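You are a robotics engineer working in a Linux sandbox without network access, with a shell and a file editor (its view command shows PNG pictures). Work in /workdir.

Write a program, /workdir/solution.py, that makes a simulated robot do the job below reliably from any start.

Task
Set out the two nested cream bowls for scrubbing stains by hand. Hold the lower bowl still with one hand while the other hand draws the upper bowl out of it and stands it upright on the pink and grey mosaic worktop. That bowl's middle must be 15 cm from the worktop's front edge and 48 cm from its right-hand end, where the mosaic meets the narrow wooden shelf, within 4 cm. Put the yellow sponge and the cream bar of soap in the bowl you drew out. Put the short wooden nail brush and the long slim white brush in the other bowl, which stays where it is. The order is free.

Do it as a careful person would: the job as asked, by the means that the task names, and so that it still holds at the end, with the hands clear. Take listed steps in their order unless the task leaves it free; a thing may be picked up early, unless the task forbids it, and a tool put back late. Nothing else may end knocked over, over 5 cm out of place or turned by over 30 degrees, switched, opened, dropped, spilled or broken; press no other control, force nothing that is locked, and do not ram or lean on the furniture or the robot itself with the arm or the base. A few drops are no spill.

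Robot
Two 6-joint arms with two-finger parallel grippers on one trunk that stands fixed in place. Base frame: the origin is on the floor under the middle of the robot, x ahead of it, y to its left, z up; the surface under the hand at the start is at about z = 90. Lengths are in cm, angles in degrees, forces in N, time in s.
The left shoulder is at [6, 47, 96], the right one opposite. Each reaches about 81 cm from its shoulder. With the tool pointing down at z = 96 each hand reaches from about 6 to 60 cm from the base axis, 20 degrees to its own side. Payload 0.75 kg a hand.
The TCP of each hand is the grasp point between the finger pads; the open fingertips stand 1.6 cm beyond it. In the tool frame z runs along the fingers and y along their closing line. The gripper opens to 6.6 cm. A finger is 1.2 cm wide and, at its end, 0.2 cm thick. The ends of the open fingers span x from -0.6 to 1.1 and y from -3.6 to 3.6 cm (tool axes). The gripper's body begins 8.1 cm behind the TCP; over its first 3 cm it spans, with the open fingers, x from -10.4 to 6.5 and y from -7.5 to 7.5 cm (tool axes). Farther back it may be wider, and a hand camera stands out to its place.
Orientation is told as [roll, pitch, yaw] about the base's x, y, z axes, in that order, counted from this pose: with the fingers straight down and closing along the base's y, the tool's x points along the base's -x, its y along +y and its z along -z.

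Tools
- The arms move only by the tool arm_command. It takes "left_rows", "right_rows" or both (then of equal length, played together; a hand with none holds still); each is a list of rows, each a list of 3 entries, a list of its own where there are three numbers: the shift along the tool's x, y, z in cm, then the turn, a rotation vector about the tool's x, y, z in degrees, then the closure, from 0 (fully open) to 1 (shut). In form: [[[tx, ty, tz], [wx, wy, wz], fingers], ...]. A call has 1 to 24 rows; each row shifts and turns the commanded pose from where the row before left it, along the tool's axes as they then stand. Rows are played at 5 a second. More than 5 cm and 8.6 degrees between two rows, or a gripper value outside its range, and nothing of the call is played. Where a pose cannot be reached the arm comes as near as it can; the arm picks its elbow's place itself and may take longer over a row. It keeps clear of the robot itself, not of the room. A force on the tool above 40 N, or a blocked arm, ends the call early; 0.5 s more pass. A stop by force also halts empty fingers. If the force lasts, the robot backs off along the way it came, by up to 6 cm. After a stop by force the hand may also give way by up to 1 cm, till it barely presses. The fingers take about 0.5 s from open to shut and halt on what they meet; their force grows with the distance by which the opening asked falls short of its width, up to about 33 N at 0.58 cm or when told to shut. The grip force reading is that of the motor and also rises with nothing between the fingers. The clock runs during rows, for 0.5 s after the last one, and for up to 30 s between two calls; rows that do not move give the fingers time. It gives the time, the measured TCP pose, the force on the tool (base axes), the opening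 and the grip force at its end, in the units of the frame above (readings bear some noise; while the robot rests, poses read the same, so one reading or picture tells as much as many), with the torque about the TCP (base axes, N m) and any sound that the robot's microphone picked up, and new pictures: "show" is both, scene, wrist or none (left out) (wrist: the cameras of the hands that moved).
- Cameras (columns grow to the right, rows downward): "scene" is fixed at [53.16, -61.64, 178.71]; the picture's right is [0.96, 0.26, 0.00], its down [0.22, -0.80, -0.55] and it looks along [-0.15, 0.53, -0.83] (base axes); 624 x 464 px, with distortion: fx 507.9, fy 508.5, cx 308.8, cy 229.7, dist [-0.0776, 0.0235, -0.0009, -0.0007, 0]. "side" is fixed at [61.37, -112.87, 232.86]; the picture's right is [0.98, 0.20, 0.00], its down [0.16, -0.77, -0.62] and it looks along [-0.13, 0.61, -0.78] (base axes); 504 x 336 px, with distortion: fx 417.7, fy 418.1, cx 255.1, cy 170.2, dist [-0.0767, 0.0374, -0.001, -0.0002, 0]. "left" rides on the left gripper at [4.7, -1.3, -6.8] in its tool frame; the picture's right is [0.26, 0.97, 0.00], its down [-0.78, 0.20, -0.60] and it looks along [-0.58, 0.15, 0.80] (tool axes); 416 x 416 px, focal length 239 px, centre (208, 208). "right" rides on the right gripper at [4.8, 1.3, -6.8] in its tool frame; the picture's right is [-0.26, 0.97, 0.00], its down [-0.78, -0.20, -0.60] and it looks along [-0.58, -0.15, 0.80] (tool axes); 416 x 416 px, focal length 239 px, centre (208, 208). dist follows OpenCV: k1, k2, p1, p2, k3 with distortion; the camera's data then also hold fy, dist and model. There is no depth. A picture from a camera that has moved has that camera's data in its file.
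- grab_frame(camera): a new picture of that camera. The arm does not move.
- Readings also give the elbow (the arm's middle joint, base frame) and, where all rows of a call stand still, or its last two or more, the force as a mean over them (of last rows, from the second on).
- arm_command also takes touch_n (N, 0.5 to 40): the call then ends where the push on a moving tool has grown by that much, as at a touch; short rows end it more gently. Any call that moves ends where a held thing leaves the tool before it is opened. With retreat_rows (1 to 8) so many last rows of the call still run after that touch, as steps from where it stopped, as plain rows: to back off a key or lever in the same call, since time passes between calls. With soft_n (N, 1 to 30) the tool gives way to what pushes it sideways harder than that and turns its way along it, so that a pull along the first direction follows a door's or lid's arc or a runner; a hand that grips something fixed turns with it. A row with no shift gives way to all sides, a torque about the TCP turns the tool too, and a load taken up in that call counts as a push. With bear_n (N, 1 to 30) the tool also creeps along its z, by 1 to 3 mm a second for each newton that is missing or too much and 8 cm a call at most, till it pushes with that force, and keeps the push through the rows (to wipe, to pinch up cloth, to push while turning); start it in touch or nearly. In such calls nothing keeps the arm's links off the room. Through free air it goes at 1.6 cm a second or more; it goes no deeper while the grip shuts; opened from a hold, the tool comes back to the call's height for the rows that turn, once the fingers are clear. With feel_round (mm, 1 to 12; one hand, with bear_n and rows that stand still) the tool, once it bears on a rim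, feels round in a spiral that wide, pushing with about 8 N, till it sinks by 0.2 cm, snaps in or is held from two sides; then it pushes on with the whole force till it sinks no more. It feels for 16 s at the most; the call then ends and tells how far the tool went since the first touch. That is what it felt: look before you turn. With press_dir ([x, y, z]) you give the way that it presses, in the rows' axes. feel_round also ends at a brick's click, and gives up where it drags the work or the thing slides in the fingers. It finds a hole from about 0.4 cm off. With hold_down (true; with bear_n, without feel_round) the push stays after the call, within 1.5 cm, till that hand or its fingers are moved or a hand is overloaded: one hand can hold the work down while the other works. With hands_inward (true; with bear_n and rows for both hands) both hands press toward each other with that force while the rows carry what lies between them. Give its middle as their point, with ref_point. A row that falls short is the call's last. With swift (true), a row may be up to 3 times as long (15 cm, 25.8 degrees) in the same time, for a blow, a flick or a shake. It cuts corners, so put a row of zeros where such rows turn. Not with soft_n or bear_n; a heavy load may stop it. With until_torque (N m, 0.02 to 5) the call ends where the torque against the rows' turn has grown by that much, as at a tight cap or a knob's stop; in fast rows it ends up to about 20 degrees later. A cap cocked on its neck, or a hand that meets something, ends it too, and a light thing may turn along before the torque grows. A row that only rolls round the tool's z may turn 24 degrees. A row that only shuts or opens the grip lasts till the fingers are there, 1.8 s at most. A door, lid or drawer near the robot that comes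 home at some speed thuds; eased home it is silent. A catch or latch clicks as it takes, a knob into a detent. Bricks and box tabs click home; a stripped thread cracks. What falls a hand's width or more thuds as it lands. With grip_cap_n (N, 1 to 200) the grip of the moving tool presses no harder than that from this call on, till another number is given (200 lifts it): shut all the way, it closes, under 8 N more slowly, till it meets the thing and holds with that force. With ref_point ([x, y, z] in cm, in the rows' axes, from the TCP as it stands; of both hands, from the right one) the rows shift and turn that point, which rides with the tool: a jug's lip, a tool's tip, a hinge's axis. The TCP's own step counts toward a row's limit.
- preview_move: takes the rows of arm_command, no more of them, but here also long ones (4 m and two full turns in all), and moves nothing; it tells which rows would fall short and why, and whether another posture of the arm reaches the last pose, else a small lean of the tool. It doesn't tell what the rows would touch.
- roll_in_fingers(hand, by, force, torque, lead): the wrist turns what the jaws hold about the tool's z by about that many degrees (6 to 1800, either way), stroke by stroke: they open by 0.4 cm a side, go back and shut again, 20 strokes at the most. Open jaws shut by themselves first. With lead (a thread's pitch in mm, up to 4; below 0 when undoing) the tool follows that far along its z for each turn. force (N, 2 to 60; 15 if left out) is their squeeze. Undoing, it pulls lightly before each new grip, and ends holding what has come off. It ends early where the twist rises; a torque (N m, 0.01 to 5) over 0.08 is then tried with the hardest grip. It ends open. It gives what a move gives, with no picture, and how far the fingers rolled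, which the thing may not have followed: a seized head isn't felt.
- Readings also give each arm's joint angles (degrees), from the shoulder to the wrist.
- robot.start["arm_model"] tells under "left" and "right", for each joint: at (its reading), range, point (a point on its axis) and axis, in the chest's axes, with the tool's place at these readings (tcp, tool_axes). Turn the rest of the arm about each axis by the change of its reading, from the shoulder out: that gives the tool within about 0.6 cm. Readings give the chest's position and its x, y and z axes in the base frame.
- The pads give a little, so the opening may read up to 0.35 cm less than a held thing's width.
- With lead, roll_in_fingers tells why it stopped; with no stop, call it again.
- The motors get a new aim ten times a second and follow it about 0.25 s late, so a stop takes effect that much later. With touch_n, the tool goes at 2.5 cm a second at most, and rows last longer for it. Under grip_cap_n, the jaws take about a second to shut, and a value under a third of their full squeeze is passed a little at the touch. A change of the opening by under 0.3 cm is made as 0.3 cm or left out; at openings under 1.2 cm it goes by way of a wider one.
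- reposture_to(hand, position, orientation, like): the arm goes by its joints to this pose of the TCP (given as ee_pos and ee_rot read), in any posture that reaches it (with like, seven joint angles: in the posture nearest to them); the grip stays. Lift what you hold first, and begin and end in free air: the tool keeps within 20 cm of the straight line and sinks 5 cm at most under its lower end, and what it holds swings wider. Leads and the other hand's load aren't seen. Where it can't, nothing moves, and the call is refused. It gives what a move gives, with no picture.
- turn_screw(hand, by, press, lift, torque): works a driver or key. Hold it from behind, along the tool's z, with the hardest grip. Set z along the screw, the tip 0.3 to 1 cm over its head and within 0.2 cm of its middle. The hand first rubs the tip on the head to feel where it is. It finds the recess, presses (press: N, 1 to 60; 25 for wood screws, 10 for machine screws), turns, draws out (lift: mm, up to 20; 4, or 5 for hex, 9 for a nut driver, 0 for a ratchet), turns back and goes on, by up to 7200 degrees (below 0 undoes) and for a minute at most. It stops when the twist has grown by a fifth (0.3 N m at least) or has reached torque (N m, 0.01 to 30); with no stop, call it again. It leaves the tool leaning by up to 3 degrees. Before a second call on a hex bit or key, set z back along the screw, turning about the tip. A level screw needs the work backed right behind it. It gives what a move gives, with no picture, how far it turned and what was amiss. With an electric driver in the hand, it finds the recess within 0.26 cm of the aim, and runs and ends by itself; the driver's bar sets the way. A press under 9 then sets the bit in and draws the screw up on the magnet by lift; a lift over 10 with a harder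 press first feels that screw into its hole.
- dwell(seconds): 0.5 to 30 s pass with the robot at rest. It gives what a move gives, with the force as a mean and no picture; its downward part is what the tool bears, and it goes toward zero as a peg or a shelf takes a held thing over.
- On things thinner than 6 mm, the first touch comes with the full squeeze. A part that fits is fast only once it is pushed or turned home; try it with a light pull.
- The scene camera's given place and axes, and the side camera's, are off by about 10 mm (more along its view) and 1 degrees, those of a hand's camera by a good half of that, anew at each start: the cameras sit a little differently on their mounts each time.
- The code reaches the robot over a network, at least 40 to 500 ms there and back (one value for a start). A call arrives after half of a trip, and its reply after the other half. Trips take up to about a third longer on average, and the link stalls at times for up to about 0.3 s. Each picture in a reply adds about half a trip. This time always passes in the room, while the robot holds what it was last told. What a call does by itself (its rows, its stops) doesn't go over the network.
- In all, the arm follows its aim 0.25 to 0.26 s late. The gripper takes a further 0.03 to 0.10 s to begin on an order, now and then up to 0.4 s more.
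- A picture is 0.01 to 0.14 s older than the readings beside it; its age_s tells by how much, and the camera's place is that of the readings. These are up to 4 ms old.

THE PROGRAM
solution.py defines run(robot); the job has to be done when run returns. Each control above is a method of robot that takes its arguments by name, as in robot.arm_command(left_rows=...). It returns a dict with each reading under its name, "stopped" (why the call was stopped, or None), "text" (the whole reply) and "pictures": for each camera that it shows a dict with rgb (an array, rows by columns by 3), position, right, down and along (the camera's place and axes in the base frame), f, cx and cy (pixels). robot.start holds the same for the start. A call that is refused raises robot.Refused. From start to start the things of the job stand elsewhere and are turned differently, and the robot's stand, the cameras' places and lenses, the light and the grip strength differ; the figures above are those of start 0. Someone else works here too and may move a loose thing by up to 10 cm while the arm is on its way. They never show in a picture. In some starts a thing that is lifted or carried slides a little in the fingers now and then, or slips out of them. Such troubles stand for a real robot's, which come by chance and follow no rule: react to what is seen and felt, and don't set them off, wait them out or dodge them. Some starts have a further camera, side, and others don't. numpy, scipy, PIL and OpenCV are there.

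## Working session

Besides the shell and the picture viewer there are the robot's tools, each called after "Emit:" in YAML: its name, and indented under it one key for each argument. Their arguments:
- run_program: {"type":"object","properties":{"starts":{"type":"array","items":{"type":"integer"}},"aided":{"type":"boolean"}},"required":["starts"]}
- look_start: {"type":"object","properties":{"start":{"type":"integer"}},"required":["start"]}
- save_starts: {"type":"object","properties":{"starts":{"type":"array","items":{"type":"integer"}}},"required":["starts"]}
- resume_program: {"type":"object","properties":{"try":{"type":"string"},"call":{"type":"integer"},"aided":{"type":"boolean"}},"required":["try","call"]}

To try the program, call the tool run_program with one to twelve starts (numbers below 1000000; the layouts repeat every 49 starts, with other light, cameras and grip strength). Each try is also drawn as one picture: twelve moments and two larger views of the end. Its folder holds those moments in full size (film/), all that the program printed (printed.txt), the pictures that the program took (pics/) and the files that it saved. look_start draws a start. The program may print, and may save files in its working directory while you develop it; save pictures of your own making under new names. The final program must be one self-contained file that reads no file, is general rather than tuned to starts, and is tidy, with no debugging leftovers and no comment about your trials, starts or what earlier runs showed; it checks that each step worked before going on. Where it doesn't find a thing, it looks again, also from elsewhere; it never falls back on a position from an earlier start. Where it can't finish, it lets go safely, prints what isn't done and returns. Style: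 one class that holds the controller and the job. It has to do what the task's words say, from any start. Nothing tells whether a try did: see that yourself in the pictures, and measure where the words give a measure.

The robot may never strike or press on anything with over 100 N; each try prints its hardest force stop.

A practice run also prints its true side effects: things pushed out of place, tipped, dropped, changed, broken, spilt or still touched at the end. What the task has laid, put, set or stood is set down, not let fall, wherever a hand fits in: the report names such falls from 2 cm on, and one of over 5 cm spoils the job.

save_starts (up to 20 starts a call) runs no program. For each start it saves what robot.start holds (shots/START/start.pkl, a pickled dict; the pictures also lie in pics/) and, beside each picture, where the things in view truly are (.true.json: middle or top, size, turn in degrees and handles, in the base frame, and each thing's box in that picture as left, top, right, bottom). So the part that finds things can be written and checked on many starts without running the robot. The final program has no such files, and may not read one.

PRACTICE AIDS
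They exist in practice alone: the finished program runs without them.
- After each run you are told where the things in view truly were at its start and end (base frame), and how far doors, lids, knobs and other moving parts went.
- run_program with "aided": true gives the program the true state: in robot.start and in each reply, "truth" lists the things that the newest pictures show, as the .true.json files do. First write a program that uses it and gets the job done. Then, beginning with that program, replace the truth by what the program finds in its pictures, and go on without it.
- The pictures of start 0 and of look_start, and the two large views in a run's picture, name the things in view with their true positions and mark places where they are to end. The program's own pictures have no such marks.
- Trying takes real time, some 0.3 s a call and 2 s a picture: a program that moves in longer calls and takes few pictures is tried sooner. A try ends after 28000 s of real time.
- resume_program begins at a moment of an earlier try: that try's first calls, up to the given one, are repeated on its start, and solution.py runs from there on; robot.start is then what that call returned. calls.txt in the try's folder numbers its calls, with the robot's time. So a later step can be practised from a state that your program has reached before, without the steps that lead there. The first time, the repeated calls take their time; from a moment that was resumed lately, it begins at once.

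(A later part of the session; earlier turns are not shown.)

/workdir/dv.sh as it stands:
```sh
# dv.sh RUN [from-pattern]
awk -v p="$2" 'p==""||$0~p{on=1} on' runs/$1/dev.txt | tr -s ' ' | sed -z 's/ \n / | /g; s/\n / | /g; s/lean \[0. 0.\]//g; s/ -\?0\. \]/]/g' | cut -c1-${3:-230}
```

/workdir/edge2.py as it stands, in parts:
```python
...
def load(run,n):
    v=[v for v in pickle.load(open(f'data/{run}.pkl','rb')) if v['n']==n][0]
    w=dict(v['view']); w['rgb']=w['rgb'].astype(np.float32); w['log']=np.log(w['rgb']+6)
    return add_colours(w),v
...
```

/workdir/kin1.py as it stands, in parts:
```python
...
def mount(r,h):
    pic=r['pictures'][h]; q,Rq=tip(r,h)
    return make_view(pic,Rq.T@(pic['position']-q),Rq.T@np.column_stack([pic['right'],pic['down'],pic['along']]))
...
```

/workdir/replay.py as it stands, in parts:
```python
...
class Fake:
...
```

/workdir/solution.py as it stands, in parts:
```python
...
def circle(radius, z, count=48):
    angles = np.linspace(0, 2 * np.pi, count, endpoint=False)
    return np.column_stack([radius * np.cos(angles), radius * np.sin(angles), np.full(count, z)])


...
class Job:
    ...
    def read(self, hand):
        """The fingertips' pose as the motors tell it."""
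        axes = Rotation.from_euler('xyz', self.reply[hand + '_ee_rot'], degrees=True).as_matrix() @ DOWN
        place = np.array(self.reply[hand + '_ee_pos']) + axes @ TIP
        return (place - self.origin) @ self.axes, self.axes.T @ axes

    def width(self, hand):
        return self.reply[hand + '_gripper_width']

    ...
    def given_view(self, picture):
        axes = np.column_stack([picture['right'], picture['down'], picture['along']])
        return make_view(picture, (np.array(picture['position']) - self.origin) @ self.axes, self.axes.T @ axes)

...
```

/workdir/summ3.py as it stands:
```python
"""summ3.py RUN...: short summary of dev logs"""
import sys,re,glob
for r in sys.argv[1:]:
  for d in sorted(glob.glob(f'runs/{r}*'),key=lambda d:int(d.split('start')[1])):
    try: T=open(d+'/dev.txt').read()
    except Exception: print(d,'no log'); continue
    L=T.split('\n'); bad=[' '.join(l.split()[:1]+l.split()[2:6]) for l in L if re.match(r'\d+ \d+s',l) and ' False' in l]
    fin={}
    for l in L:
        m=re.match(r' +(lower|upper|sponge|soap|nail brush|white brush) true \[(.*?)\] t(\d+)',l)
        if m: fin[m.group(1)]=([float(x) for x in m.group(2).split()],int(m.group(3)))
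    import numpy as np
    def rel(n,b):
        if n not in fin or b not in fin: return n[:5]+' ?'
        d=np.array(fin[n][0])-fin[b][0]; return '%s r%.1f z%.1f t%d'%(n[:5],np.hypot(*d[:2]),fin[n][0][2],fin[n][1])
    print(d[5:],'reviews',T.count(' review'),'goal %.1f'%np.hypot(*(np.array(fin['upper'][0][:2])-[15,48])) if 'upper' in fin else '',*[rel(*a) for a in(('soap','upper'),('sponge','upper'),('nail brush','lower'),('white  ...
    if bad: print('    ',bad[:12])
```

```bash
cd /workdir && python summ3.py 019; sh dv.sh 019_start14 "" 260 | head -70
```

```text
019_start2 | reviews | 11 | goal 1.9 | soap r0.2 z2.8 t3 | spong r0.2 z5.2 t0 | nail  r0.6 z3.6 t11 | white r2.8 z6.1 t32 | 0 stops | 
     ['75 pinch_lower_bowl False l [11.73', '151 pinch_lower_bowl False l [12.05']
019_start3 | reviews | 9 | goal 1.8 | soap r0.2 z2.8 t3 | spong r0.6 z5.2 t0 | nail  r0.5 z3.6 t7 | white r2.5 z6.2 t19 | 0 stops | 
019_start7 | reviews | 6 | goal 1.0 | soap r0.2 z2.8 t3 | spong r0.4 z5.3 t0 | nail  r0.5 z3.6 t10 | white r2.9 z6.1 t28 | 0 stops | 
019_start14 | reviews | 8 | goal 18.7 | soap r36.6 z1.0 t0 | spong r21.0 z1.4 t0 | nail  r16.3 z1.7 t0 | white r26.5 z1.3 t0 | 0 stops | 
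     ['73 hold_lower_bowl False l [', '138 hold_lower_bowl False l [', '245 pinch_lower_bowl False l [15.7', '310 hold_lower_bowl False l [', '376 hold_lower_bowl False l [', '440 hold_lower_bowl False l [', '531 pinch_lower_bowl False l [15.05']
019_start27 | reviews | 11 | goal 2.1 | soap r0.0 z2.8 t1 | spong r0.0 z5.2 t0 | nail  r0.4 z3.5 t15 | white r1.6 z6.7 t12 | 0 stops | 
019_start28 | reviews | 7 | goal 1.4 | soap r0.4 z2.8 t5 | spong r1.0 z5.1 t0 | nail  r0.5 z3.5 t9 | white r1.6 z6.2 t17 | 0 stops | 
     ['78 watch left soap False', '78 take left soap False']
 s stack 1.19 | s spong 1.44 | f spong n5 0.89 | s soap 1.93 | f soap n5 0.69 | s nail 1.48 | f nail n5 0.93 | s white 0.58 | f white n5 0.62
12 14s review | lower true [15.3 29. 3.4] t0 err [-0.01 0.03]  | upper true [15.3 29. 5.9] t0 err [-0.01 0.01]  | sponge true [28. 46.5 1.4] t0 err [-0. 0.04] 0 | soap true [15. 65.9 1. ] t0 err [0.06 0.03] -1 | nail brush true [24.6 15.2 1.7] t0 err [ 0.06 0.
17 25s watch_bowl right lower bowl True r [13.18 17.57 12.34] lag [-0.11 -0.11 -0.19] w 1.41 | lower true [15.3 29. 3.4] t0 err [ 0.02 -0.2] 
21 27s watch_bowl right lower bowl True r [13.86 19.59 7.86] lag [ 0.04 -0.24 -0.06] w 1.41 | lower true [15.3 29. 3.4] t0 err [-0.01 -0.09] 
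31 35s watch_bowl right lower bowl True r [13.99 21.07 6.96] lag [-0.05 -0.05 -0.34] w 1.41 | lower true [15.3 29. 3.4] t0 err [-0.04 -0.44] 
73 77s hold_lower_bowl False l [ 7.74 58.31 21.07] lag [-0.31 0.25 0.49] w 6.59 r [14.13 21.64 6.02] lag [ 0.11 -0.22 -0.12] w 1.41 | lower true [15.3 29. 3.4] t0 err [-0.04 -0.44]  | upper true [15.3 29. 5.9] t0 err [ 0.01 -0.06] 
74 79s let_go right r [14.11 21.63 5.97] lag [ 0.09 -0.23 -0.17] w 1.69 | s lower 0.96 | f stack n3 0.85 | f lower n3 0.50 | s stack 0.94 | s spong 1.45 | f spong n3 0.88 | s soap 1.66 | f soap n3 0.67 | s nail 1.15 | f nail n3 0.93 | s white 0.45 | f white n3
81 85s review upper bowl | lower true [15.3 29. 3.4] t0 err [-0.03 -0.03]  | sponge true [28. 46.5 1.4] t0 err [ 0.01 0.05] 0 | soap true [15. 65.9 1. ] t0 err [ 0.07 0.02] -0 | nail brush true [24.6 15.2 1.7] t0 err [ 0.06 0.12] 0 | white brush true [13.8 2.6
86 92s watch_bowl right lower bowl True r [13.23 17.57 12.38] lag [-0.04 -0.06 -0.16] w 1.39 | lower true [15.3 29. 3.4] t0 err [ 0.03 -0.21] 
90 95s watch_bowl right lower bowl True r [13.91 19.51 7.84] lag [ 0.14 -0.27 -0.05] w 1.39 | lower true [15.3 29. 3.4] t0 err [-0.01 -0.1] 
98 101s watch_bowl right lower bowl True r [13.88 21.13 7.05] lag [-0.15 0.03 -0.22] w 1.39 | lower true [15.3 29. 3.4] t0 err [-0.05 -0.47] 
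138 141s hold_lower_bowl False l [ 8.12 58.06 20.86] lag [ 0.12 0.06 -0.15] w 6.59 r [14.06 21.69 5.92] lag [-0.04 -0.08 -0.41] w 1.39 | lower true [15.3 29. 3.4] t0 err [-0.05 -0.47]  | upper true [15.3 29. 5.9] t0 err [ 0.03 -0.08] 
139 143s let_go right r [14.05 21.68 5.96] lag [-0.05 -0.09 -0.37] w 1.67 | s lower 0.95 | f stack n3 0.87 | f lower n3 0.51 | s stack 0.94 | s spong 1.45 | f spong n3 0.91 | s soap 1.66 | f soap n3 0.75 | s nail 1.15 | f nail n3 0.95 | s white 0.47 | f white 
146 149s review upper bowl | lower true [15.3 29. 3.4] t0 err [-0.04 -0.01]  | sponge true [28. 46.5 1.4] t0 err [-0.01 0.05] 0 | soap true [15. 65.9 1. ] t0 err [ 0.07 0.13] 0 | nail brush true [24.6 15.2 1.7] t0 err [ 0.07 0.14] 1 | white brush true [13.8 2.
151 156s watch_bowl right lower bowl True r [13.14 17.53 12.37] lag [-0.11 -0.11 -0.17] w 1.39 | lower true [15.3 29. 3.4] t0 err [ 0.04 -0.19] 
155 159s watch_bowl right lower bowl True r [13.94 19.53 7.75] lag [ 0.1 -0.32 -0.15] w 1.39 | lower true [15.3 29. 3.4] t0 err [-0.01 -0.1] 
166 168s watch_bowl right lower bowl True r [13.89 21.12 6.98] lag [-0.1 0.02 -0.24] w 1.39 | lower true [15.3 29. 3.4] t0 err [-0.06 -0.46] 
170 172s hold_lower_bowl True l [ 7.94 58.08 20.76] lag [-0.03 0.08 -0.23] w 6.59 r [13.99 20.8 6.33] lag [ 0.03 -0.1 -0.04] w 1.39 | lower true [15.3 29. 3.4] t0 err [-0.06 -0.46]  | upper true [15.3 29. 5.9] t0 err [ 0.02 -0.07] 
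174 177s watch_bowl left upper bowl True l [15.73 36.9 10.07] lag [0.03 0.08 0.38] w 2.60 | upper true [15.3 29. 5.9] t0 err [-0.24 0.07] 
179 183s grip_upper_bowl True l [15.69 35.72 7.58] lag [-0.1 -0.11 0.49] w 0.32 r [13.92 20.79 6.03] lag [-0.03 -0.11 -0.34] w 1.39 | lower true [15.4 29. 3.4] t0 err [-0.16 -0.46]  | upper true [15.4 29. 5.9] t0 err [-0.34 0.07] 
183 183s watch_bowl right lower bowl True r [13.92 20.79 6.03] lag [-0.03 -0.11 -0.34] w 1.39 | lower true [15.4 29. 3.4] t0 err [ 0.01 -0.48] 
223 224s tip_upper_bowl l [15.75 36.04 7.71] lag [-0.07 0.04 -0.71] w 0.30 r [14.17 21.8 6.39] lag [-0.03 -0.12 -0.24] w 1.39 | lower true [15.5 28.9 3.4] t0 err [-0.09 -0.38]  | upper true [15.6 29. 6.8] t7 err [-0.21 -0. -0.9 ] 
230 234s tip_upper_bowl l [15.65 36.18 8.21] lag [-0.17 0.18 -0.91] w 0.30 r [14.11 20.81 6.9 ] lag [-0.04 -0.06 -0.28] w 1.41 | lower true [15.5 28.9 3.4] t0 err [-0.09 -0.38]  | upper true [15.5 29.1 7.3] t7 err [-0.11 -0.1 -1.4 ] 
237 244s tip_upper_bowl l [15.69 36.2 8.94] lag [-0.14 0.21 -0.88] w 0.30 r [14.09 20.81 7.13] lag [ 0.04 0.01 -0.02] w 1.41 | lower true [15.5 28.9 3.4] t0 err [-0.09 -0.38]  | upper true [15.6 29.2 8. ] t7 err [-0.21 -0.2 -2.1 ] 
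245 256s pinch_lower_bowl False l [15.7 35.9 7.97] lag [0.04 0.23 0.38] w 0.30 r [13.54 18.78 13.35] lag [-0.06 -0.04 -0.29] w 1.41 | lower true [15.5 28.9 3.4] t1 err [-0.09 -0.38]  | upper true [15.6 29.3 6. ] t2 err [-0.21 -0.3 -0.1 ] 
246 258s let_go left l [15.73 35.83 7.76] lag [0.08 0.16 0.18] w 2.60
248 261s let_go right r [13.52 18.82 13.54] lag [-0.08 0.01 -0.11] w 1.69 | s lower 0.94 | f stack n3 0.80 | f lower n3 0.47 | s stack 0.94 | s spong 1.49 | f spong n3 0.89 | s soap 1.66 | f soap n3 0.62 | s nail 1.15 | f nail n3 0.93 | s white 0.48 | f white 
255 268s review upper bowl | lower true [15.5 28.9 3.4] t0 err [-0.03 0.22]  | sponge true [28. 46.5 1.4] t0 err [-0. 0.04] 0 | soap true [15. 65.9 1. ] t0 err [0.07 0.1] -1 | nail brush true [24.6 15.2 1.7] t0 err [ 0.07 0.14] 0 | white brush true [13.8 2.6 1
260 278s watch_bowl right lower bowl True r [13.45 17.71 12.51] lag [-0.02 -0.04] w 1.46 | lower true [15.5 28.9 3.4] t0 err [-0. 0.18] 
265 281s watch_bowl right lower bowl True r [13.84 20. 7.44] lag [ 0.03 -0.32 -0.36] w 1.46 | lower true [15.5 28.9 3.4] t0 err [ 0. 0.27] 
273 287s watch_bowl right lower bowl True r [14.02 21.36 7.01] lag [-0.11 -0.01 -0.2 ] w 1.46 | lower true [15.5 28.9 3.4] t0 err [-0.07 -0.1] 
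310 324s hold_lower_bowl False l [ 7.45 57.87 21.98] lag [-0.3 0.14 0.52] w 6.59 r [14.08 21.9 5.84] lag [-0.02 -0.11 -0.18] w 1.46 | lower true [15.5 28.9 3.4] t0 err [-0.07 -0.1]  | upper true [15.6 29.2 5.9] t0 err [-0.06 -0.] 
311 326s let_go right r [14.06 21.9 5.84] lag [-0.03 -0.11 -0.18] w 1.46 | s lower 0.96 | f stack n3 0.84 | f lower n3 0.51 | s stack 0.92 | s spong 1.47 | f spong n3 0.91 | s soap 1.66 | f soap n3 0.65 | s nail 1.16 | f nail n3 0.95 | s white 0.46 | f white n
318 332s review upper bowl | lower true [15.5 28.9 3.4] t0 err [ 0.01 0.21]  | sponge true [28. 46.5 1.4] t0 err [ 0.01 0.05] 0 | soap true [15. 65.9 1. ] t0 err [0.08 0.09] -1 | nail brush true [24.6 15.2 1.7] t0 err [ 0.07 0.13] 0 | white brush true [13.8 2.
323 342s watch_bowl right lower bowl True r [13.44 17.52 12.38] lag [-0.06 -0.21 -0.12] w 1.50 | lower true [15.5 28.9 3.4] t0 err [ 0.01 0.16] 
327 345s watch_bowl right lower bowl True r [14.05 19.8 7.77] lag [ 0.09 -0.35 -0.05] w 1.50 | lower true [15.5 28.9 3.4] t0 err [ 0. 0.25] 
335 350s watch_bowl right lower bowl True r [14.04 21.23 6.87] lag [-0.13 -0.1 -0.19] w 1.50 | lower true [15.5 28.9 3.4] t0 err [-0.1 -0.13] 
376 391s hold_lower_bowl False l [ 7.57 58.16 21.63] lag [-0.41 0.22 0.65] w 6.59 r [14.16 21.76 6.11] lag [ 0.01 -0.17 0.05] w 1.50 | lower true [15.5 28.9 3.4] t0 err [-0.1 -0.13]  | upper true [15.6 29.2 5.9] t0 err [-0.08 -0.03] 
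377 393s let_go right r [14.16 21.75 6.06] lag [ 0.01 -0.18] w 1.50 | s lower 0.96 | f stack n3 0.87 | f lower n3 0.48 | s stack 0.94 | s spong 1.46 | f spong n3 0.88 | s soap 1.66 | f soap n3 0.68 | s nail 1.16 | f nail n3 0.95 | s white 0.48 | f white n3 0.7
384 398s review upper bowl | lower true [15.5 28.9 3.4] t0 err [-0.02 0.2]  | sponge true [28. 46.5 1.4] t0 err [-0.02 0.05] 0 | soap true [15. 65.9 1. ] t0 err [0.06 0.07] 1 | nail brush true [24.6 15.2 1.7] t0 err [ 0.06 0.13] 0 | white brush true [13.8 2.6 
389 408s watch_bowl right lower bowl True r [13.39 17.58 12.52] lag [-0.08 -0.16] w 1.46 | lower true [15.5 28.9 3.4] t0 err [-0.02 0.16] 
394 411s watch_bowl right lower bowl True r [13.84 20.1 7.65] lag [ 0.12 -0.23 -0.02] w 1.46 | lower true [15.5 28.9 3.4] t0 err [ 0.01 0.28] 
402 417s watch_bowl right lower bowl True r [14.17 21.37 6.89] lag [-0.05 -0.09 -0.18] w 1.46 | lower true [15.5 28.9 3.4] t0 err [-0.08 -0.14] 
440 455s hold_lower_bowl False l [ 7.69 58.11 21.89] lag [-0.31 0.11 0.86] w 6.59 r [14.24 21.86 5.66] lag [-0.05 -0.1 -0.39] w 1.46 | lower true [15.5 28.9 3.4] t0 err [-0.08 -0.14]  | upper true [15.6 29.2 5.9] t0 err [-0.05 -0.02] 
441 457s let_go right r [14.27 21.89 5.68] lag [-0.01 -0.08 -0.36] w 1.46 | s lower 0.96 | f stack n3 0.82 | f lower n3 0.45 | s stack 0.91 | s spong 1.46 | f spong n3 0.90 | s soap 1.66 | f soap n3 0.73 | s nail 1.15 | f nail n3 0.91 | s white 0.46 | f white 
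448 463s review upper bowl | lower true [15.5 28.9 3.4] t0 err [-0. 0.19]  | sponge true [28. 46.5 1.4] t0 err [-0.01 0.04] 0 | soap true [15. 65.9 1. ] t0 err [0.07 0.03] -1 | nail brush true [24.6 15.2 1.7] t0 err [ 0.07 0.13] 0 | white brush true [13.8 2.6 
453 472s watch_bowl right lower bowl True r [13.42 17.54 12.44] lag [-0.07 -0.18 -0.07] w 1.48 | lower true [15.5 28.9 3.4] t0 err [ 0.01 0.16] 
458 476s watch_bowl right lower bowl True r [13.99 19.91 7.61] lag [ 0.23 -0.39 0.02] w 1.48 | lower true [15.5 28.9 3.4] t0 err [-0.04 0.22] 
467 483s watch_bowl right lower bowl True r [14.05 21.41 7. ] lag [-0.12 -0.06 -0.14] w 1.48 | lower true [15.5 28.9 3.4] t0 err [-0.06 -0.14] 
472 488s hold_lower_bowl True l [ 7.63 58.25 21.68] lag [-0.38 0.24 0.71] w 6.59 r [14.16 20.91 6.31] lag [ 0.14 -0.39 0.07] w 1.48 | lower true [15.5 28.9 3.4] t0 err [-0.06 -0.14]  | upper true [15.6 29.2 5.9] t0 err [-0.05 -0.01] 
476 493s watch_bowl left upper bowl True l [14.66 37.13 10.09] lag [ 0.08 -0.04 0.37] w 2.60 | upper true [15.6 29.2 5.9] t0 err [ 0.1 0.03] 
483 502s grip_upper_bowl True l [15.12 35.99 7.63] lag [-0.28 -0.3 0.36] w 0.42 r [14.05 20.95 5.99] lag [ 0.03 -0.36 -0.25] w 1.48 | lower true [15.7 28.9 3.5] t1 err [-0.26 -0.14 -0.1 ]  | upper true [15.9 29.3 5.9] t1 err [-0.2 -0.07] 
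487 502s watch_bowl right lower bowl True r [14.05 20.95 5.99] lag [ 0.03 -0.36 -0.25] w 1.48 | lower true [15.7 28.9 3.5] t1 err [-0.02 -0.09 -0.1 ] 
509 525s tip_upper_bowl l [15.09 36.34 7.8 ] lag [-0.35 -0.13 -0.83] w 0.40 r [14.34 21.63 6.27] lag [-0. -0.23 -0.04] w 1.48 | lower true [15.8 28.9 3.4] t0 err [-0.12 -0.09]  | upper true [15.9 29.3 6.8] t7 err [-0.01 -0.04 -0.9 ] 
516 535s tip_upper_bowl l [15.19 36.57 8.45] lag [-0.24 0.1 -0.88] w 0.40 r [14.21 21.01 6.92] lag [ 0.01 -0.14 -0.08] w 1.41 | lower true [15.9 29. 3.4] t0 err [-0.22 -0.19]  | upper true [16. 29.5 7.4] t7 err [-0.11 -0.24 -1.5 ] 
523 544s tip_upper_bowl l [15.24 36.61 9.36] lag [-0.19 0.14 -0.67] w 0.40 r [14.29 21.15 7.04] lag [ 0.09 -0.12 -0.06] w 1.41 | lower true [15.9 29. 3.4] t0 err [-0.22 -0.19]  | upper true [16.1 29.6 8.3] t7 err [-0.21 -0.34 -2.4 ] 
531 556s pinch_lower_bowl False l [15.05 36.07 7.96] lag [-0.09 0.16 0.3 ] w 0.40 r [13.98 18.93 13.29] lag [ 0.03 -0.17 -0.35] w 1.41 | lower true [15.9 29. 3.4] t0 err [-0.22 -0.19]  | upper true [16. 29.5 6. ] t2 err [-0.11 -0.24 -0.1 ] 
532 558s let_go left l [15.15 36.08 7.81] lag [0.01 0.16 0.15] w 2.58
534 561s let_go right r [14.04 18.87 13.41] lag [ 0.08 -0.23 -0.23] w 1.69 | s lower 0.94 | f stack n3 0.87 | f lower n3 0.43 | s stack 0.96 | s spong 1.51 | f spong n3 0.90 | s soap 1.66 | f soap n3 0.62 | s nail 1.12 | f nail n3 0.93 | s white 0.45 | f white
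541 567s review upper bowl | lower true [15.9 29. 3.4] t0 err [-0.02 0.15]  | sponge true [28. 46.5 1.4] t0 err [-0.01 0.03] 0 | soap true [15. 65.9 1. ] t0 err [ 0.06 0.03] -1 | nail brush true [24.6 15.2 1.7] t0 err [ 0.07 0.15] 0 | white brush true [13.8 2.
0 stops
```

View /workdir/runs/019_start14/film.png

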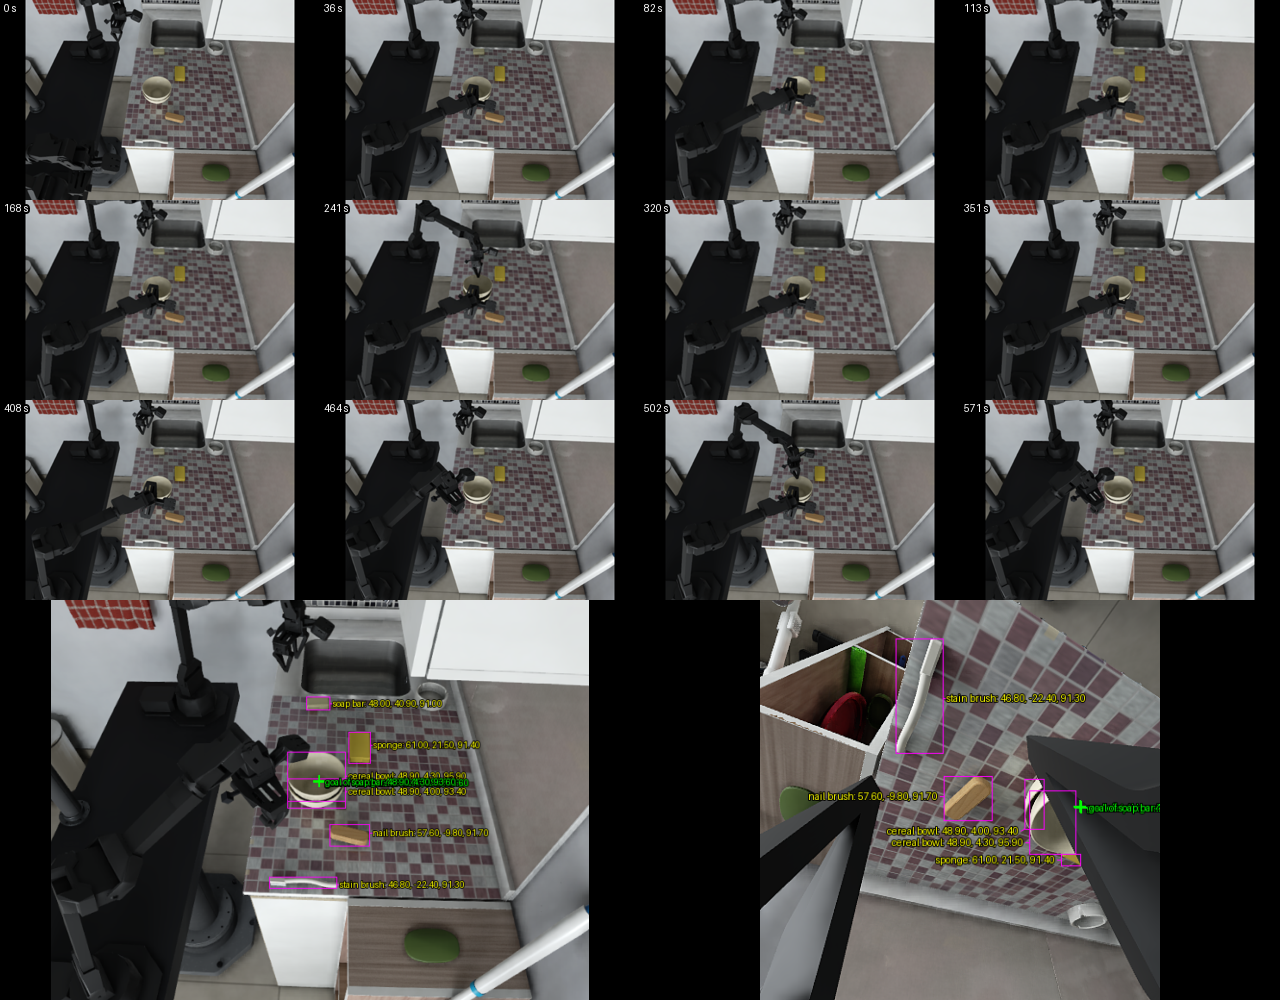

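```bash
cd /workdir && cat rp.py; cat replay.py | head -60; python rp.py 019_start14 21-75
```

```text
"""rp.py RUN a-b a-b ...: replay, printing the hand's state at these calls"""
import pickle,sys,io,contextlib,os,numpy as np
from replay import Fake
run=sys.argv[1]; R=[tuple(map(int,a.split('-'))) for a in sys.argv[2:]]
L=pickle.load(open(f'runs/{run}/log.pkl','rb')); G={}; exec(open(f'runs/{run}/solution.py').read(),G)
F=Fake(L); J=G['Job']; old=J.play; out=[]
def play(s,hand,*a,**k):
    r=old(s,hand,*a,**k)
    if any(a<=F.i<=b for a,b in R):
        n=s.load[hand]; T=G['truth'](s); p,A=s.pose(hand)
        out.append('%d %s p %s z %s lag %s rot %s F %s w %.2f %s'%(F.i,hand[0],p,A[:,2],s.lag(hand),G['turn_vector'](s.read(hand)[1]@s.aim[hand][1].T).round(1),np.array(s.reply[hand+'_wrist_force']),s.width(hand),G['mid'](s,n) if n else ''))
    if F.i>max(b for a,b in R): raise SystemExit
    return r
J.play=play; os.chdir('/tmp')
try:
    with contextlib.redirect_stdout(io.StringIO()): G['run'](F)
except SystemExit: pass
print('\n'.join(' '.join(l.split()) for l in out))
import pickle,sys,io,contextlib,os,numpy as np
class Fake:
    class Refused(Exception): pass
    def __init__(s,L): s.L=L; s.i=0; s.start=L[0][2]
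    def __getattr__(s,n):
        def f(**k):
            s.i+=1; assert s.L[s.i][0]==n,(s.i,n,s.L[s.i][0]); return s.L[s.i][2]
        return f
def views(run):
    """Every registration of a run: the guess, the result and the truth."""
    L=pickle.load(open(f'runs/{run}/log.pkl','rb')); G={}; exec(open(f'runs/{run}/solution.py').read(),G)
    F=Fake(L); out=[]; old=G['register']
    w=[t for t in L[0][2]['truth'] if t['name']=='mosaic worktop'][0]['top']; o=np.array([w[0]-26,w[1]-34,90])
    slim=lambda v:None if v is None else {k:(v[k].astype(np.uint8) if k=='rgb' else v[k]) for k in v if k!='log'}
    def register(view,hidden,spread):
        v=old(view,hidden,spread)
        out.append(dict(guess=slim({**view,'hidden':hidden}),view=slim(v),spread=spread,truth=L[F.i][2].get('truth',[]),o=o,n=F.i,hand=L[F.i][1].get('camera','fixed'),run=run))
        return v
    G['register']=register; d=os.getcwd(); os.chdir('/tmp')
    try:
        with contextlib.redirect_stdout(io.StringIO()): G['run'](F)
    except Exception as e: print(run,repr(e))
    os.chdir(d); return out
if __name__=='__main__':
    for r in sys.argv[1:]:
        V=views(r); print(r,[(v['n'],v['hand'][0],v['view'] and v['view'].get('agreeing')) for v in V]); pickle.dump(V,open(f'data/{r}.pkl','wb'))
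22 r p [13.79 20.75 6.8 ] z [ 0.11 0.66 -0.74] lag [-0.04 -0.3 -0.34] rot [-0.8 0.3 -0.1] F [-15.4 -12.5 -4.1] w 1.41 [15.29 28.91 3.4 ]
23 r p [13.8 20.86 6.76] z [ 0.11 0.66 -0.75] lag [-0.11 -0.26 -0.66] rot [-1. 0.5 0.2] F [-3.7 -3.8 -7.2] w 1.41 [15.29 28.91 3.4 ]
24 r p [13.85 20.91 7.28] z [ 0.12 0.66 -0.74] lag [-0.12 -0.16 -0.46] rot [-0.8 0.2 0.2] F [ 1.7 -0.1 -6.3] w 1.41 [15.29 28.91 3.4 ]
25 r p [14.18 21.7 7.15] z [ 0.12 0.66 -0.74] lag [ 0.02 -0.25 -0.33] rot [-0.7 0.1 0. ] F [-18.1 -12.3 -5.8] w 1.41 [15.29 28.91 3.4 ]
26 r p [14.08 21.79 7.16] z [ 0.12 0.66 -0.74] lag [ 0.06 -0.26 -0.2 ] rot [-0.6 0.1 -0.1] F [-2.8 -3.7 1.6] w 1.41 [15.29 28.91 3.4 ]
27 r p [13.74 21.44 6.87] z [ 0.11 0.66 -0.75] lag [-0.12 0.03 -0.31] rot [-0.8 -0.1 0.4] F [18.7 13.9 3.5] w 1.41 [15.29 28.91 3.4 ]
28 r p [13.99 21.07 6.96] z [ 0.12 0.66 -0.74] lag [-0.05 -0.05 -0.34] rot [-0.7 -0.1 0.4] F [18.5 14.7 3.2] w 1.41 [15.29 28.91 3.4 ]
32 r p [13.87 20.85 6.9 ] z [ 0.12 0.66 -0.74] lag [-0.07 -0.03 -0.27] rot [-0.6 0.1 0.1] F [19.1 15. 2.4] w 1.41 [15.26 28.56 3.4 ]
33 r p [13.79 20.78 6.94] z [ 0.11 0.66 -0.74] lag [-0.18 -0.09 -0.15] rot [-0.7 0.2 0.1] F [-10. -6.1 -7. ] w 1.41 [15.26 28.56 3.4 ]
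34 r p [14. 20.92 7.12] z [ 0.12 0.66 -0.74] lag [-0.07 -0.02 0.14] rot [-0.4 -0.5 0.3] F [-2.4 -0.3 3.6] w 1.41 [15.26 28.56 3.4 ]
35 r p [14.02 20.88 6.72] z [ 0.12 0.66 -0.74] lag [0.05 0.02 0.03] rot [-0.4 -0.7 0. ] F [0.1 0.2 4.3] w 1.41 [15.26 28.56 3.4 ]
36 r p [13.91 20.83 6.55] z [ 0.12 0.66 -0.74] lag [0.07 0.02 0.06] rot [-0.5 -0.5 -0.2] F [4.8 3.9 4.1] w 1.41 [15.26 28.56 3.4 ]
37 r p [13.82 20.75 6.38] z [ 0.11 0.66 -0.74] lag [-0.01 -0.08 0.11] rot [-0.5 -0.3 0.2] F [4.9 3.3 5.7] w 1.41 [15.26 28.56 3.4 ]
38 r p [13.94 20.74 6. ] z [ 0.12 0.66 -0.74] lag [ 0.04 -0.18 -0.01] rot [-0.7 -0.2 0. ] F [4.2 2.2 6.5] w 1.41 [15.26 28.56 3.4 ]
39 r p [13.91 20.75 5.88] z [ 0.11 0.66 -0.75] lag [ 0.05 -0.27 -0.16] rot [-0.8 -0. -0.1] F [-4.6 -3.4 1.2] w 1.41 [15.26 28.56 3.4 ]
40 r p [13.82 20.75 5.95] z [ 0.11 0.65 -0.75] lag [-0.04 -0.27 -0.79] rot [-1. 0.3 -0.2] F [-4.9 -3.6 -7.9] w 1.41 [15.26 28.56 3.4 ]
41 r p [14.02 21.03 7.2 ] z [ 0.11 0.66 -0.74] lag [ 0.06 -0.21 -0.42] rot [-0.8 0.2 0.2] F [-2.4 -3.1 -7.6] w 1.41 [15.26 28.56 3.4 ]
42 r p [13.92 21. 7.06] z [ 0.12 0.66 -0.74] lag [ 0.07 -0.18 -0.2 ] rot [-0.7 0.1 0.1] F [18.6 12.5 2.8] w 1.41 [15.26 28.56 3.4 ]
43 r p [13.92 20.98 6.73] z [ 0.12 0.66 -0.74] lag [ 0.06 -0.16 -0.29] rot [-0.7 -0. 0. ] F [14.8 11.7 2.6] w 1.41 [15.26 28.56 3.4 ]
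44 r p [13.89 20.98 6.74] z [ 0.12 0.66 -0.74] lag [ 0.04 -0.15 -0.07] rot [-0.6 -0.2 -0. ] F [-6. -4.8 -0.3] w 1.41 [15.26 28.56 3.4 ]
45 r p [13.91 20.98 6.3 ] z [ 0.12 0.66 -0.74] lag [ 0.03 -0.14 -0.1 ] rot [-0.5 -0.3 -0.2] F [4.6 2.3 6.9] w 1.41 [15.26 28.56 3.4 ]
46 r p [13.87 21. 5.99] z [ 0.11 0.66 -0.75] lag [-0.03 -0.12 -0.24] rot [-0.7 -0.3 0.1] F [-11.8 -7.1 -2.5] w 1.41 [15.26 28.56 3.4 ]
47 r p [13.82 21. 5.91] z [ 0.11 0.66 -0.75] lag [-0.12 -0.08 -0.35] rot [-1. -0.1 0.5] F [-2.6 -1.3 -2. ] w 1.41 [15.26 28.56 3.4 ]
48 r p [13.87 20.99 6.43] z [ 0.11 0.66 -0.75] lag [-0.07 -0.1 -0.53] rot [-0.9 0. 0. ] F [-1.3 -1. -8.4] w 1.41 [15.26 28.56 3.4 ]
49 r p [14.08 21.07 7. ] z [ 0.12 0.66 -0.74] lag [ 0.05 -0.23 -0.36] rot [-0.9 -0.2 0. ] F [-8.2 -5.9 -7.8] w 1.41 [15.26 28.56 3.4 ]
50 r p [14.01 21.11 7.06] z [ 0.12 0.66 -0.74] lag [ 0.1 -0.32 -0.13] rot [-0.7 -0.4 -0. ] F [-4.7 -4. 0. ] w 1.41 [15.26 28.56 3.4 ]
51 r p [13.93 21.26 6.9 ] z [ 0.11 0.66 -0.74] lag [ 0.07 -0.27 -0.06] rot [-0.6 -0.3 0. ] F [-2.9 -2.3 1.9] w 1.41 [15.26 28.56 3.4 ]
52 r p [13.98 21.23 6.58] z [ 0.12 0.66 -0.74] lag [ 0.09 -0.24 -0.01] rot [-0.5 -0.3 -0. ] F [4. 2. 6.7] w 1.41 [15.26 28.56 3.4 ]
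53 r p [13.93 21.22 6.36] z [ 0.12 0.66 -0.74] lag [ 0.06 -0.22 0.01] rot [-0.4 -0.4 0.1] F [3.6 2.4 5.6] w 1.41 [15.26 28.56 3.4 ]
54 r p [13.92 21.17 5.89] z [ 0.11 0.65 -0.75] lag [ 0.03 -0.25 -0.23] rot [-0.7 0.1 0. ] F [4.8 1.3 5.5] w 1.41 [15.26 28.56 3.4 ]
55 r p [13.97 21.29 5.89] z [ 0.12 0.66 -0.75] lag [ 0.04 -0.17 -0.36] rot [-0.9 0.1 -0.1] F [12.5 7.5 0.3] w 1.41 [15.26 28.56 3.4 ]
56 r p [13.92 21.33 6.43] z [ 0.12 0.66 -0.74] lag [-0.02 -0.13 -0.52] rot [-0.8 0.2 0. ] F [-1.7 -0.5 -9.1] w 1.41 [15.26 28.56 3.4 ]
57 r p [13.96 21.4 6.65] z [ 0.12 0.66 -0.74] lag [-0.07 -0.23 -0.7 ] rot [-0.8 0.2 -0. ] F [-8.3 -6. -5.3] w 1.41 [15.26 28.56 3.4 ]
58 r p [14.12 21.51 7.21] z [ 0.12 0.66 -0.74] lag [ 0.04 -0.23 -0.32] rot [-0.6 -0.1 0. ] F [-17. -12.2 -5.8] w 1.41 [15.26 28.56 3.4 ]
59 r p [13.99 21.48 6.81] z [ 0.11 0.66 -0.75] lag [ 0.01 -0.26 -0.33] rot [-0.8 0.1 0. ] F [-9.1 -7.7 -1.6] w 1.41 [15.26 28.56 3.4 ]
60 r p [14.07 21.6 6.87] z [ 0.12 0.66 -0.74] lag [ 0.07 -0.16 0. ] rot [-0.7 0.1 -0.1] F [5.4 4.4 6.8] w 1.41 [15.26 28.56 3.4 ]
61 r p [13.99 21.53 6.17] z [ 0.12 0.66 -0.74] lag [ 0.05 -0.14 -0.15] rot [-0.7 0.1 -0.2] F [6.3 3.8 6.1] w 1.41 [15.26 28.56 3.4 ]
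62 r p [13.96 21.52 6.01] z [ 0.12 0.66 -0.74] lag [ 0. -0.12 -0.27] rot [-0.7 0.1 -0.2] F [5.7 3.4 6.5] w 1.41 [15.26 28.56 3.4 ]
63 r p [13.91 21.51 6.02] z [ 0.11 0.66 -0.74] lag [-0.1 -0.12 -0.27] rot [-0.8 0.2 0.1] F [-17.8 -12.1 -4.6] w 1.41 [15.26 28.56 3.4 ]
64 r p [13.96 21.58 6.58] z [ 0.11 0.66 -0.74] lag [-0.05 -0.05 -0.41] rot [-0.8 0.2 0.3] F [-7.9 -6. -7.1] w 1.41 [15.26 28.56 3.4 ]
65 r p [14.01 21.55 6.6 ] z [ 0.11 0.66 -0.75] lag [-0.09 -0.21 -0.64] rot [-0.9 0.4 0.2] F [-6.7 -6.3 -5.1] w 1.41 [15.26 28.56 3.4 ]
66 r p [14.09 21.6 6.67] z [ 0.12 0.66 -0.74] lag [-0.04 -0.31 -0.79] rot [-0.9 0.4 0.1] F [-6.4 -5.3 -4.4] w 1.41 [15.26 28.56 3.4 ]
67 r p [14.16 21.78 7.16] z [ 0.12 0.66 -0.74] lag [ 0.07 -0.24 -0.46] rot [-0.7 0.1 -0. ] F [-13.1 -10.5 -5.3] w 1.41 [15.26 28.56 3.4 ]
68 r p [14.1 21.76 7.07] z [ 0.12 0.66 -0.74] lag [ 0.12 -0.18 -0.21] rot [-0.7 -0.1 -0.3] F [6.7 3. 7. ] w 1.41 [15.26 28.56 3.4 ]
69 r p [14.02 21.77 7.01] z [ 0.12 0.66 -0.74] lag [ 0.09 -0.11 -0.03] rot [-0.6 -0.3 -0.1] F [1.7 1.7 4.6] w 1.41 [15.26 28.56 3.4 ]
70 r p [13.91 21.77 6.55] z [ 0.11 0.66 -0.74] lag [-0.04 -0.05 -0.01] rot [-0.5 -0.1 0.2] F [2.4 2. 5.6] w 1.41 [15.26 28.56 3.4 ]
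71 r p [14.06 21.67 6.29] z [ 0.11 0.66 -0.74] lag [-0.03 -0.09 -0.05] rot [-0.5 0.1 0.2] F [4.6 4.1 6.8] w 1.41 [15.26 28.56 3.4 ]
72 r p [14.11 21.64 6.06] z [ 0.12 0.66 -0.74] lag [ 0.03 -0.15 -0.12] rot [-0.5 0. 0.2] F [5.6 4.1 6.1] w 1.41 [15.26 28.56 3.4 ]
73 r p [14.13 21.64 6.02] z [ 0.12 0.66 -0.74] lag [ 0.11 -0.22 -0.12] rot [-0.5 -0. 0. ] F [5.4 3.4 5.8] w 1.41 [15.26 28.56 3.4 ]
74 r p [14.11 21.63 5.97] z [ 0.12 0.66 -0.74] lag [ 0.09 -0.23 -0.17] rot [-0.5 -0. 0. ] F [ 0. -1.1 3.1] w 1.69
75 r p [13.58 19.02 13.01] z [ 0.12 0.65 -0.75] lag [-0.05 0.02 -0.63] rot [-0.6 0.1 0.1] F [-5.5 -2.5 -8.9] w 1.69
```

```bash
cd /workdir && cat > mnt1.py <<'EOF'
"""mnt1.py RUN call...: draw the finger outline with the mount that the run had"""
import pickle,sys,io,contextlib,os,numpy as np,cv2
from replay import Fake
run=sys.argv[1]; calls=list(map(int,sys.argv[2:]))
L=pickle.load(open(f'runs/{run}/log.pkl','rb')); G={}; exec(open(f'runs/{run}/solution.py').read(),G)
F=Fake(L); J=G['Job']; old=J.look; ims=[]; out=[]
def look(s,hand):
    r=old(s,hand)
    m=s.mount[hand]; pic=L[F.i][2]['pictures'][hand]
    g=s.given_view(pic); place,axes=s.read(hand); gp=(g['p']-place)@axes; gR=axes.T@g['R']
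    out.append('%d %s fit %.2f dmount %s rot %s off %s skew %s agree %s'%(F.i,hand,s.mount_fit[hand],m['p']-gp,G['turn_vector'](m['R']@gR.T),s.offset[hand],s.skew[hand],r and r[0]['agreeing']))
    if F.i in calls:
        im=cv2.resize(np.clip(255*(pic['rgb']/255.)**0.6,0,255).astype(np.uint8),None,fx=3,fy=3,interpolation=cv2.INTER_CUBIC)
        P,_=G['finger_outline'](s.width(hand))
        for p in G['project'](m,P): cv2.circle(im,tuple(((p+.5)*3).astype(int)),2,(255,0,0),-1)
        if r:
          for n in G['BOWLS']:
            if n in s.things:
              c=G['truth'](s)[n][0]
              for p in G['project'](r[0],G['circle'](7.45,3.4,200)+c): cv2.circle(im,tuple(((p+.5)*3).astype(int)),1,(0,255,0),-1)
        ims.append(im[400:1248])
    if F.i>=max(calls): raise SystemExit
    return r
J.look=look; os.chdir('/tmp')
try:
    with contextlib.redirect_stdout(io.StringIO()): G['run'](F)
except SystemExit: pass
print('\n'.join(out)); cv2.imwrite('/workdir/v/c.png',np.vstack(ims)[...,::-1])
EOF
grep -n "grab_frame" runs/019_start14/calls.txt | head -14; python - <<'EOF'
import pickle
L=pickle.load(open('/workdir/runs/019_start14/log.pkl','rb'))
print([(i,k.get('camera')) for i,(n,k,r) in enumerate(L[:40]) if n=='grab_frame'])
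EOF
```

```text
2:2 3.3 s grab_frame
4:4 6.6 s grab_frame
6:6 9.7 s grab_frame
8:8 12.2 s grab_frame
10:10 14.6 s grab_frame
11:11 15.3 s grab_frame
12:12 15.4 s grab_frame
15:15 25.2 s grab_frame
16:16 25.5 s grab_frame
17:17 25.6 s grab_frame
19:19 27.5 s grab_frame
20:20 27.8 s grab_frame
21:21 27.9 s grab_frame
29:29 35.5 s grab_frame
[(2, 'left'), (4, 'right'), (6, 'right'), (8, 'left'), (10, 'right'), (11, 'scene'), (12, 'side'), (15, 'right'), (16, 'scene'), (17, 'side'), (19, 'right'), (20, 'scene'), (21, 'side'), (29, 'right'), (30, 'scene'), (31, 'side')]
```

```bash
cd /workdir && python mnt1.py 019_start14 15 29
```

```text
2 left fit 1.00 dmount [-0.02  0.33 -0.39] rot [ 0.16  0.15 -0.6 ] off [0.56 1.03 0.27] skew [-1.02  3.56  1.84] agree 497
4 right fit 0.78 dmount [ 0.54  0.37 -2.04] rot [1.65 1.02 0.1 ] off [ 0.74  1.97 -2.19] skew [ 1.87 -4.32  0.25] agree 926
6 right fit 0.86 dmount [-0.09  0.51 -0.18] rot [0.26 0.23 0.5 ] off [ 0.74  1.97 -2.19] skew [ 1.87 -4.32  0.25] agree []
8 left fit 1.00 dmount [ 0.06  0.38 -0.33] rot [ 0.1   0.33 -0.77] off [ 0.61  1.09 -0.15] skew [-1.03  3.4   2.  ] agree 967
10 right fit 0.86 dmount [-0.11  0.42 -0.19] rot [0.17 0.22 0.41] off [ 0.74  1.97 -2.19] skew [ 1.87 -4.32  0.25] agree []
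15 right fit 0.86 dmount [-0.15  0.45 -0.27] rot [0.34 0.31 0.34] off [ 0.74  1.97 -2.19] skew [ 1.87 -4.32  0.25] agree []
19 right fit 0.86 dmount [-0.16  0.46 -0.22] rot [0.2  0.27 0.45] off [ 0.74  1.97 -2.19] skew [ 1.87 -4.32  0.25] agree []
29 right fit 0.86 dmount [-0.18  0.43 -0.21] rot [0.23 0.28 0.41] off [ 0.74  1.97 -2.19] skew [ 1.87 -4.32  0.25] agree []
```

View /workdir/v/c.png

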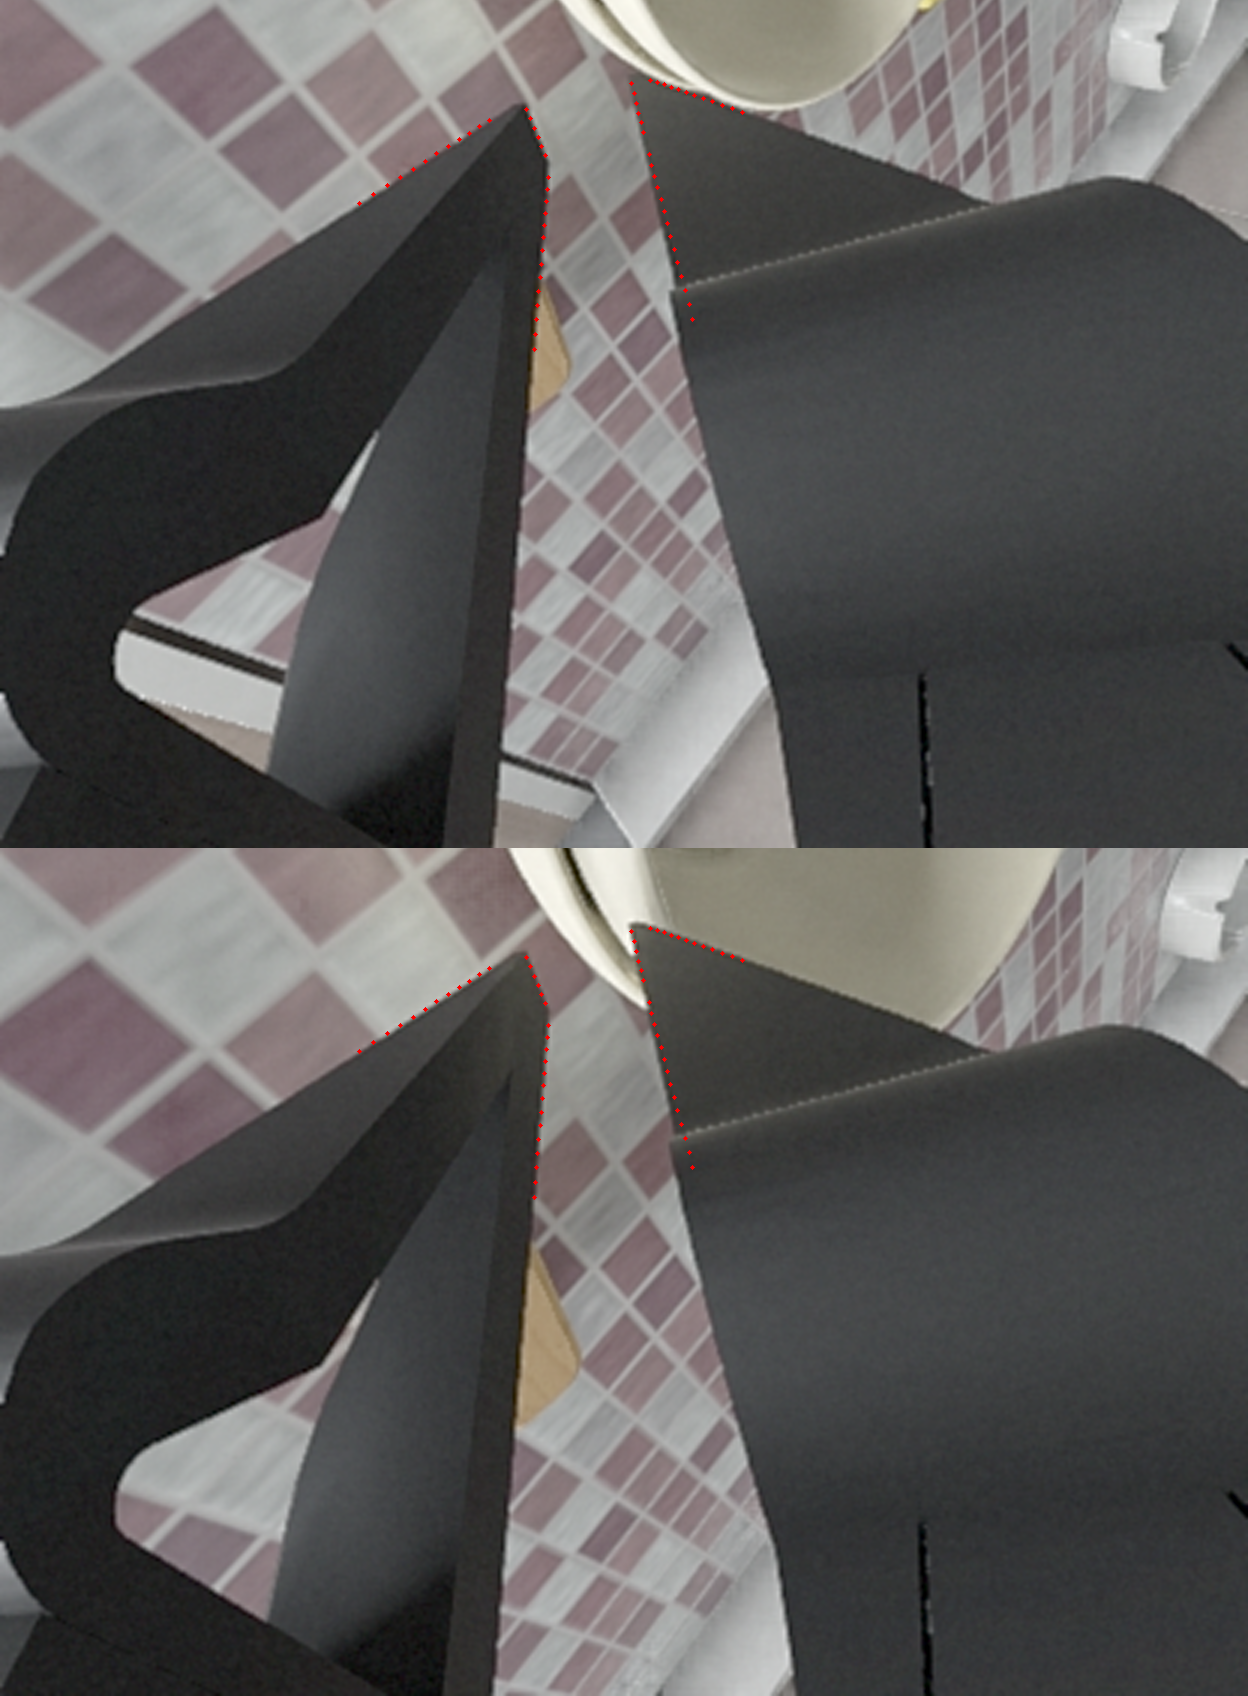

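```bash
cd /workdir && cat lp.py; python lp.py 019_start14 v/c.png 3 1 4 6 10
```

```text
"""lp.py RUN out ncols scale n1 n2 ...: montage of the pictures at these log indices"""
import pickle,sys,cv2,numpy as np
run,out,n,sc=sys.argv[1],sys.argv[2],int(sys.argv[3]),float(sys.argv[4])
ims=[]; cache={}
for a in sys.argv[5:]:
    r=run
    if ':' in a: r,a=a.split(':')
    if r not in cache: cache[r]=pickle.load(open(f'runs/{r}/log.pkl','rb'))
    L=cache[r]; i=int(a)
    for c,p in L[i][2].get('pictures',{}).items():
        im=cv2.resize(np.ascontiguousarray(np.asarray(p['rgb'],np.uint8)[...,::-1]),None,fx=sc,fy=sc,interpolation=cv2.INTER_CUBIC if sc>1 else cv2.INTER_AREA)
        cv2.putText(im,f'{r[-7:]} {i} {c}',(5,15),0,0.5,(0,255,255),1); ims.append(im)
H=max(i.shape[0] for i in ims);W=max(i.shape[1] for i in ims)
while len(ims)%n: ims.append(np.zeros((H,W,3),np.uint8))
ims=[np.pad(i,((0,H-i.shape[0]),(0,W-i.shape[1]),(0,0))) for i in ims]
cv2.imwrite(out,np.vstack([np.hstack(ims[i:i+n]) for i in range(0,len(ims),n)]))
```

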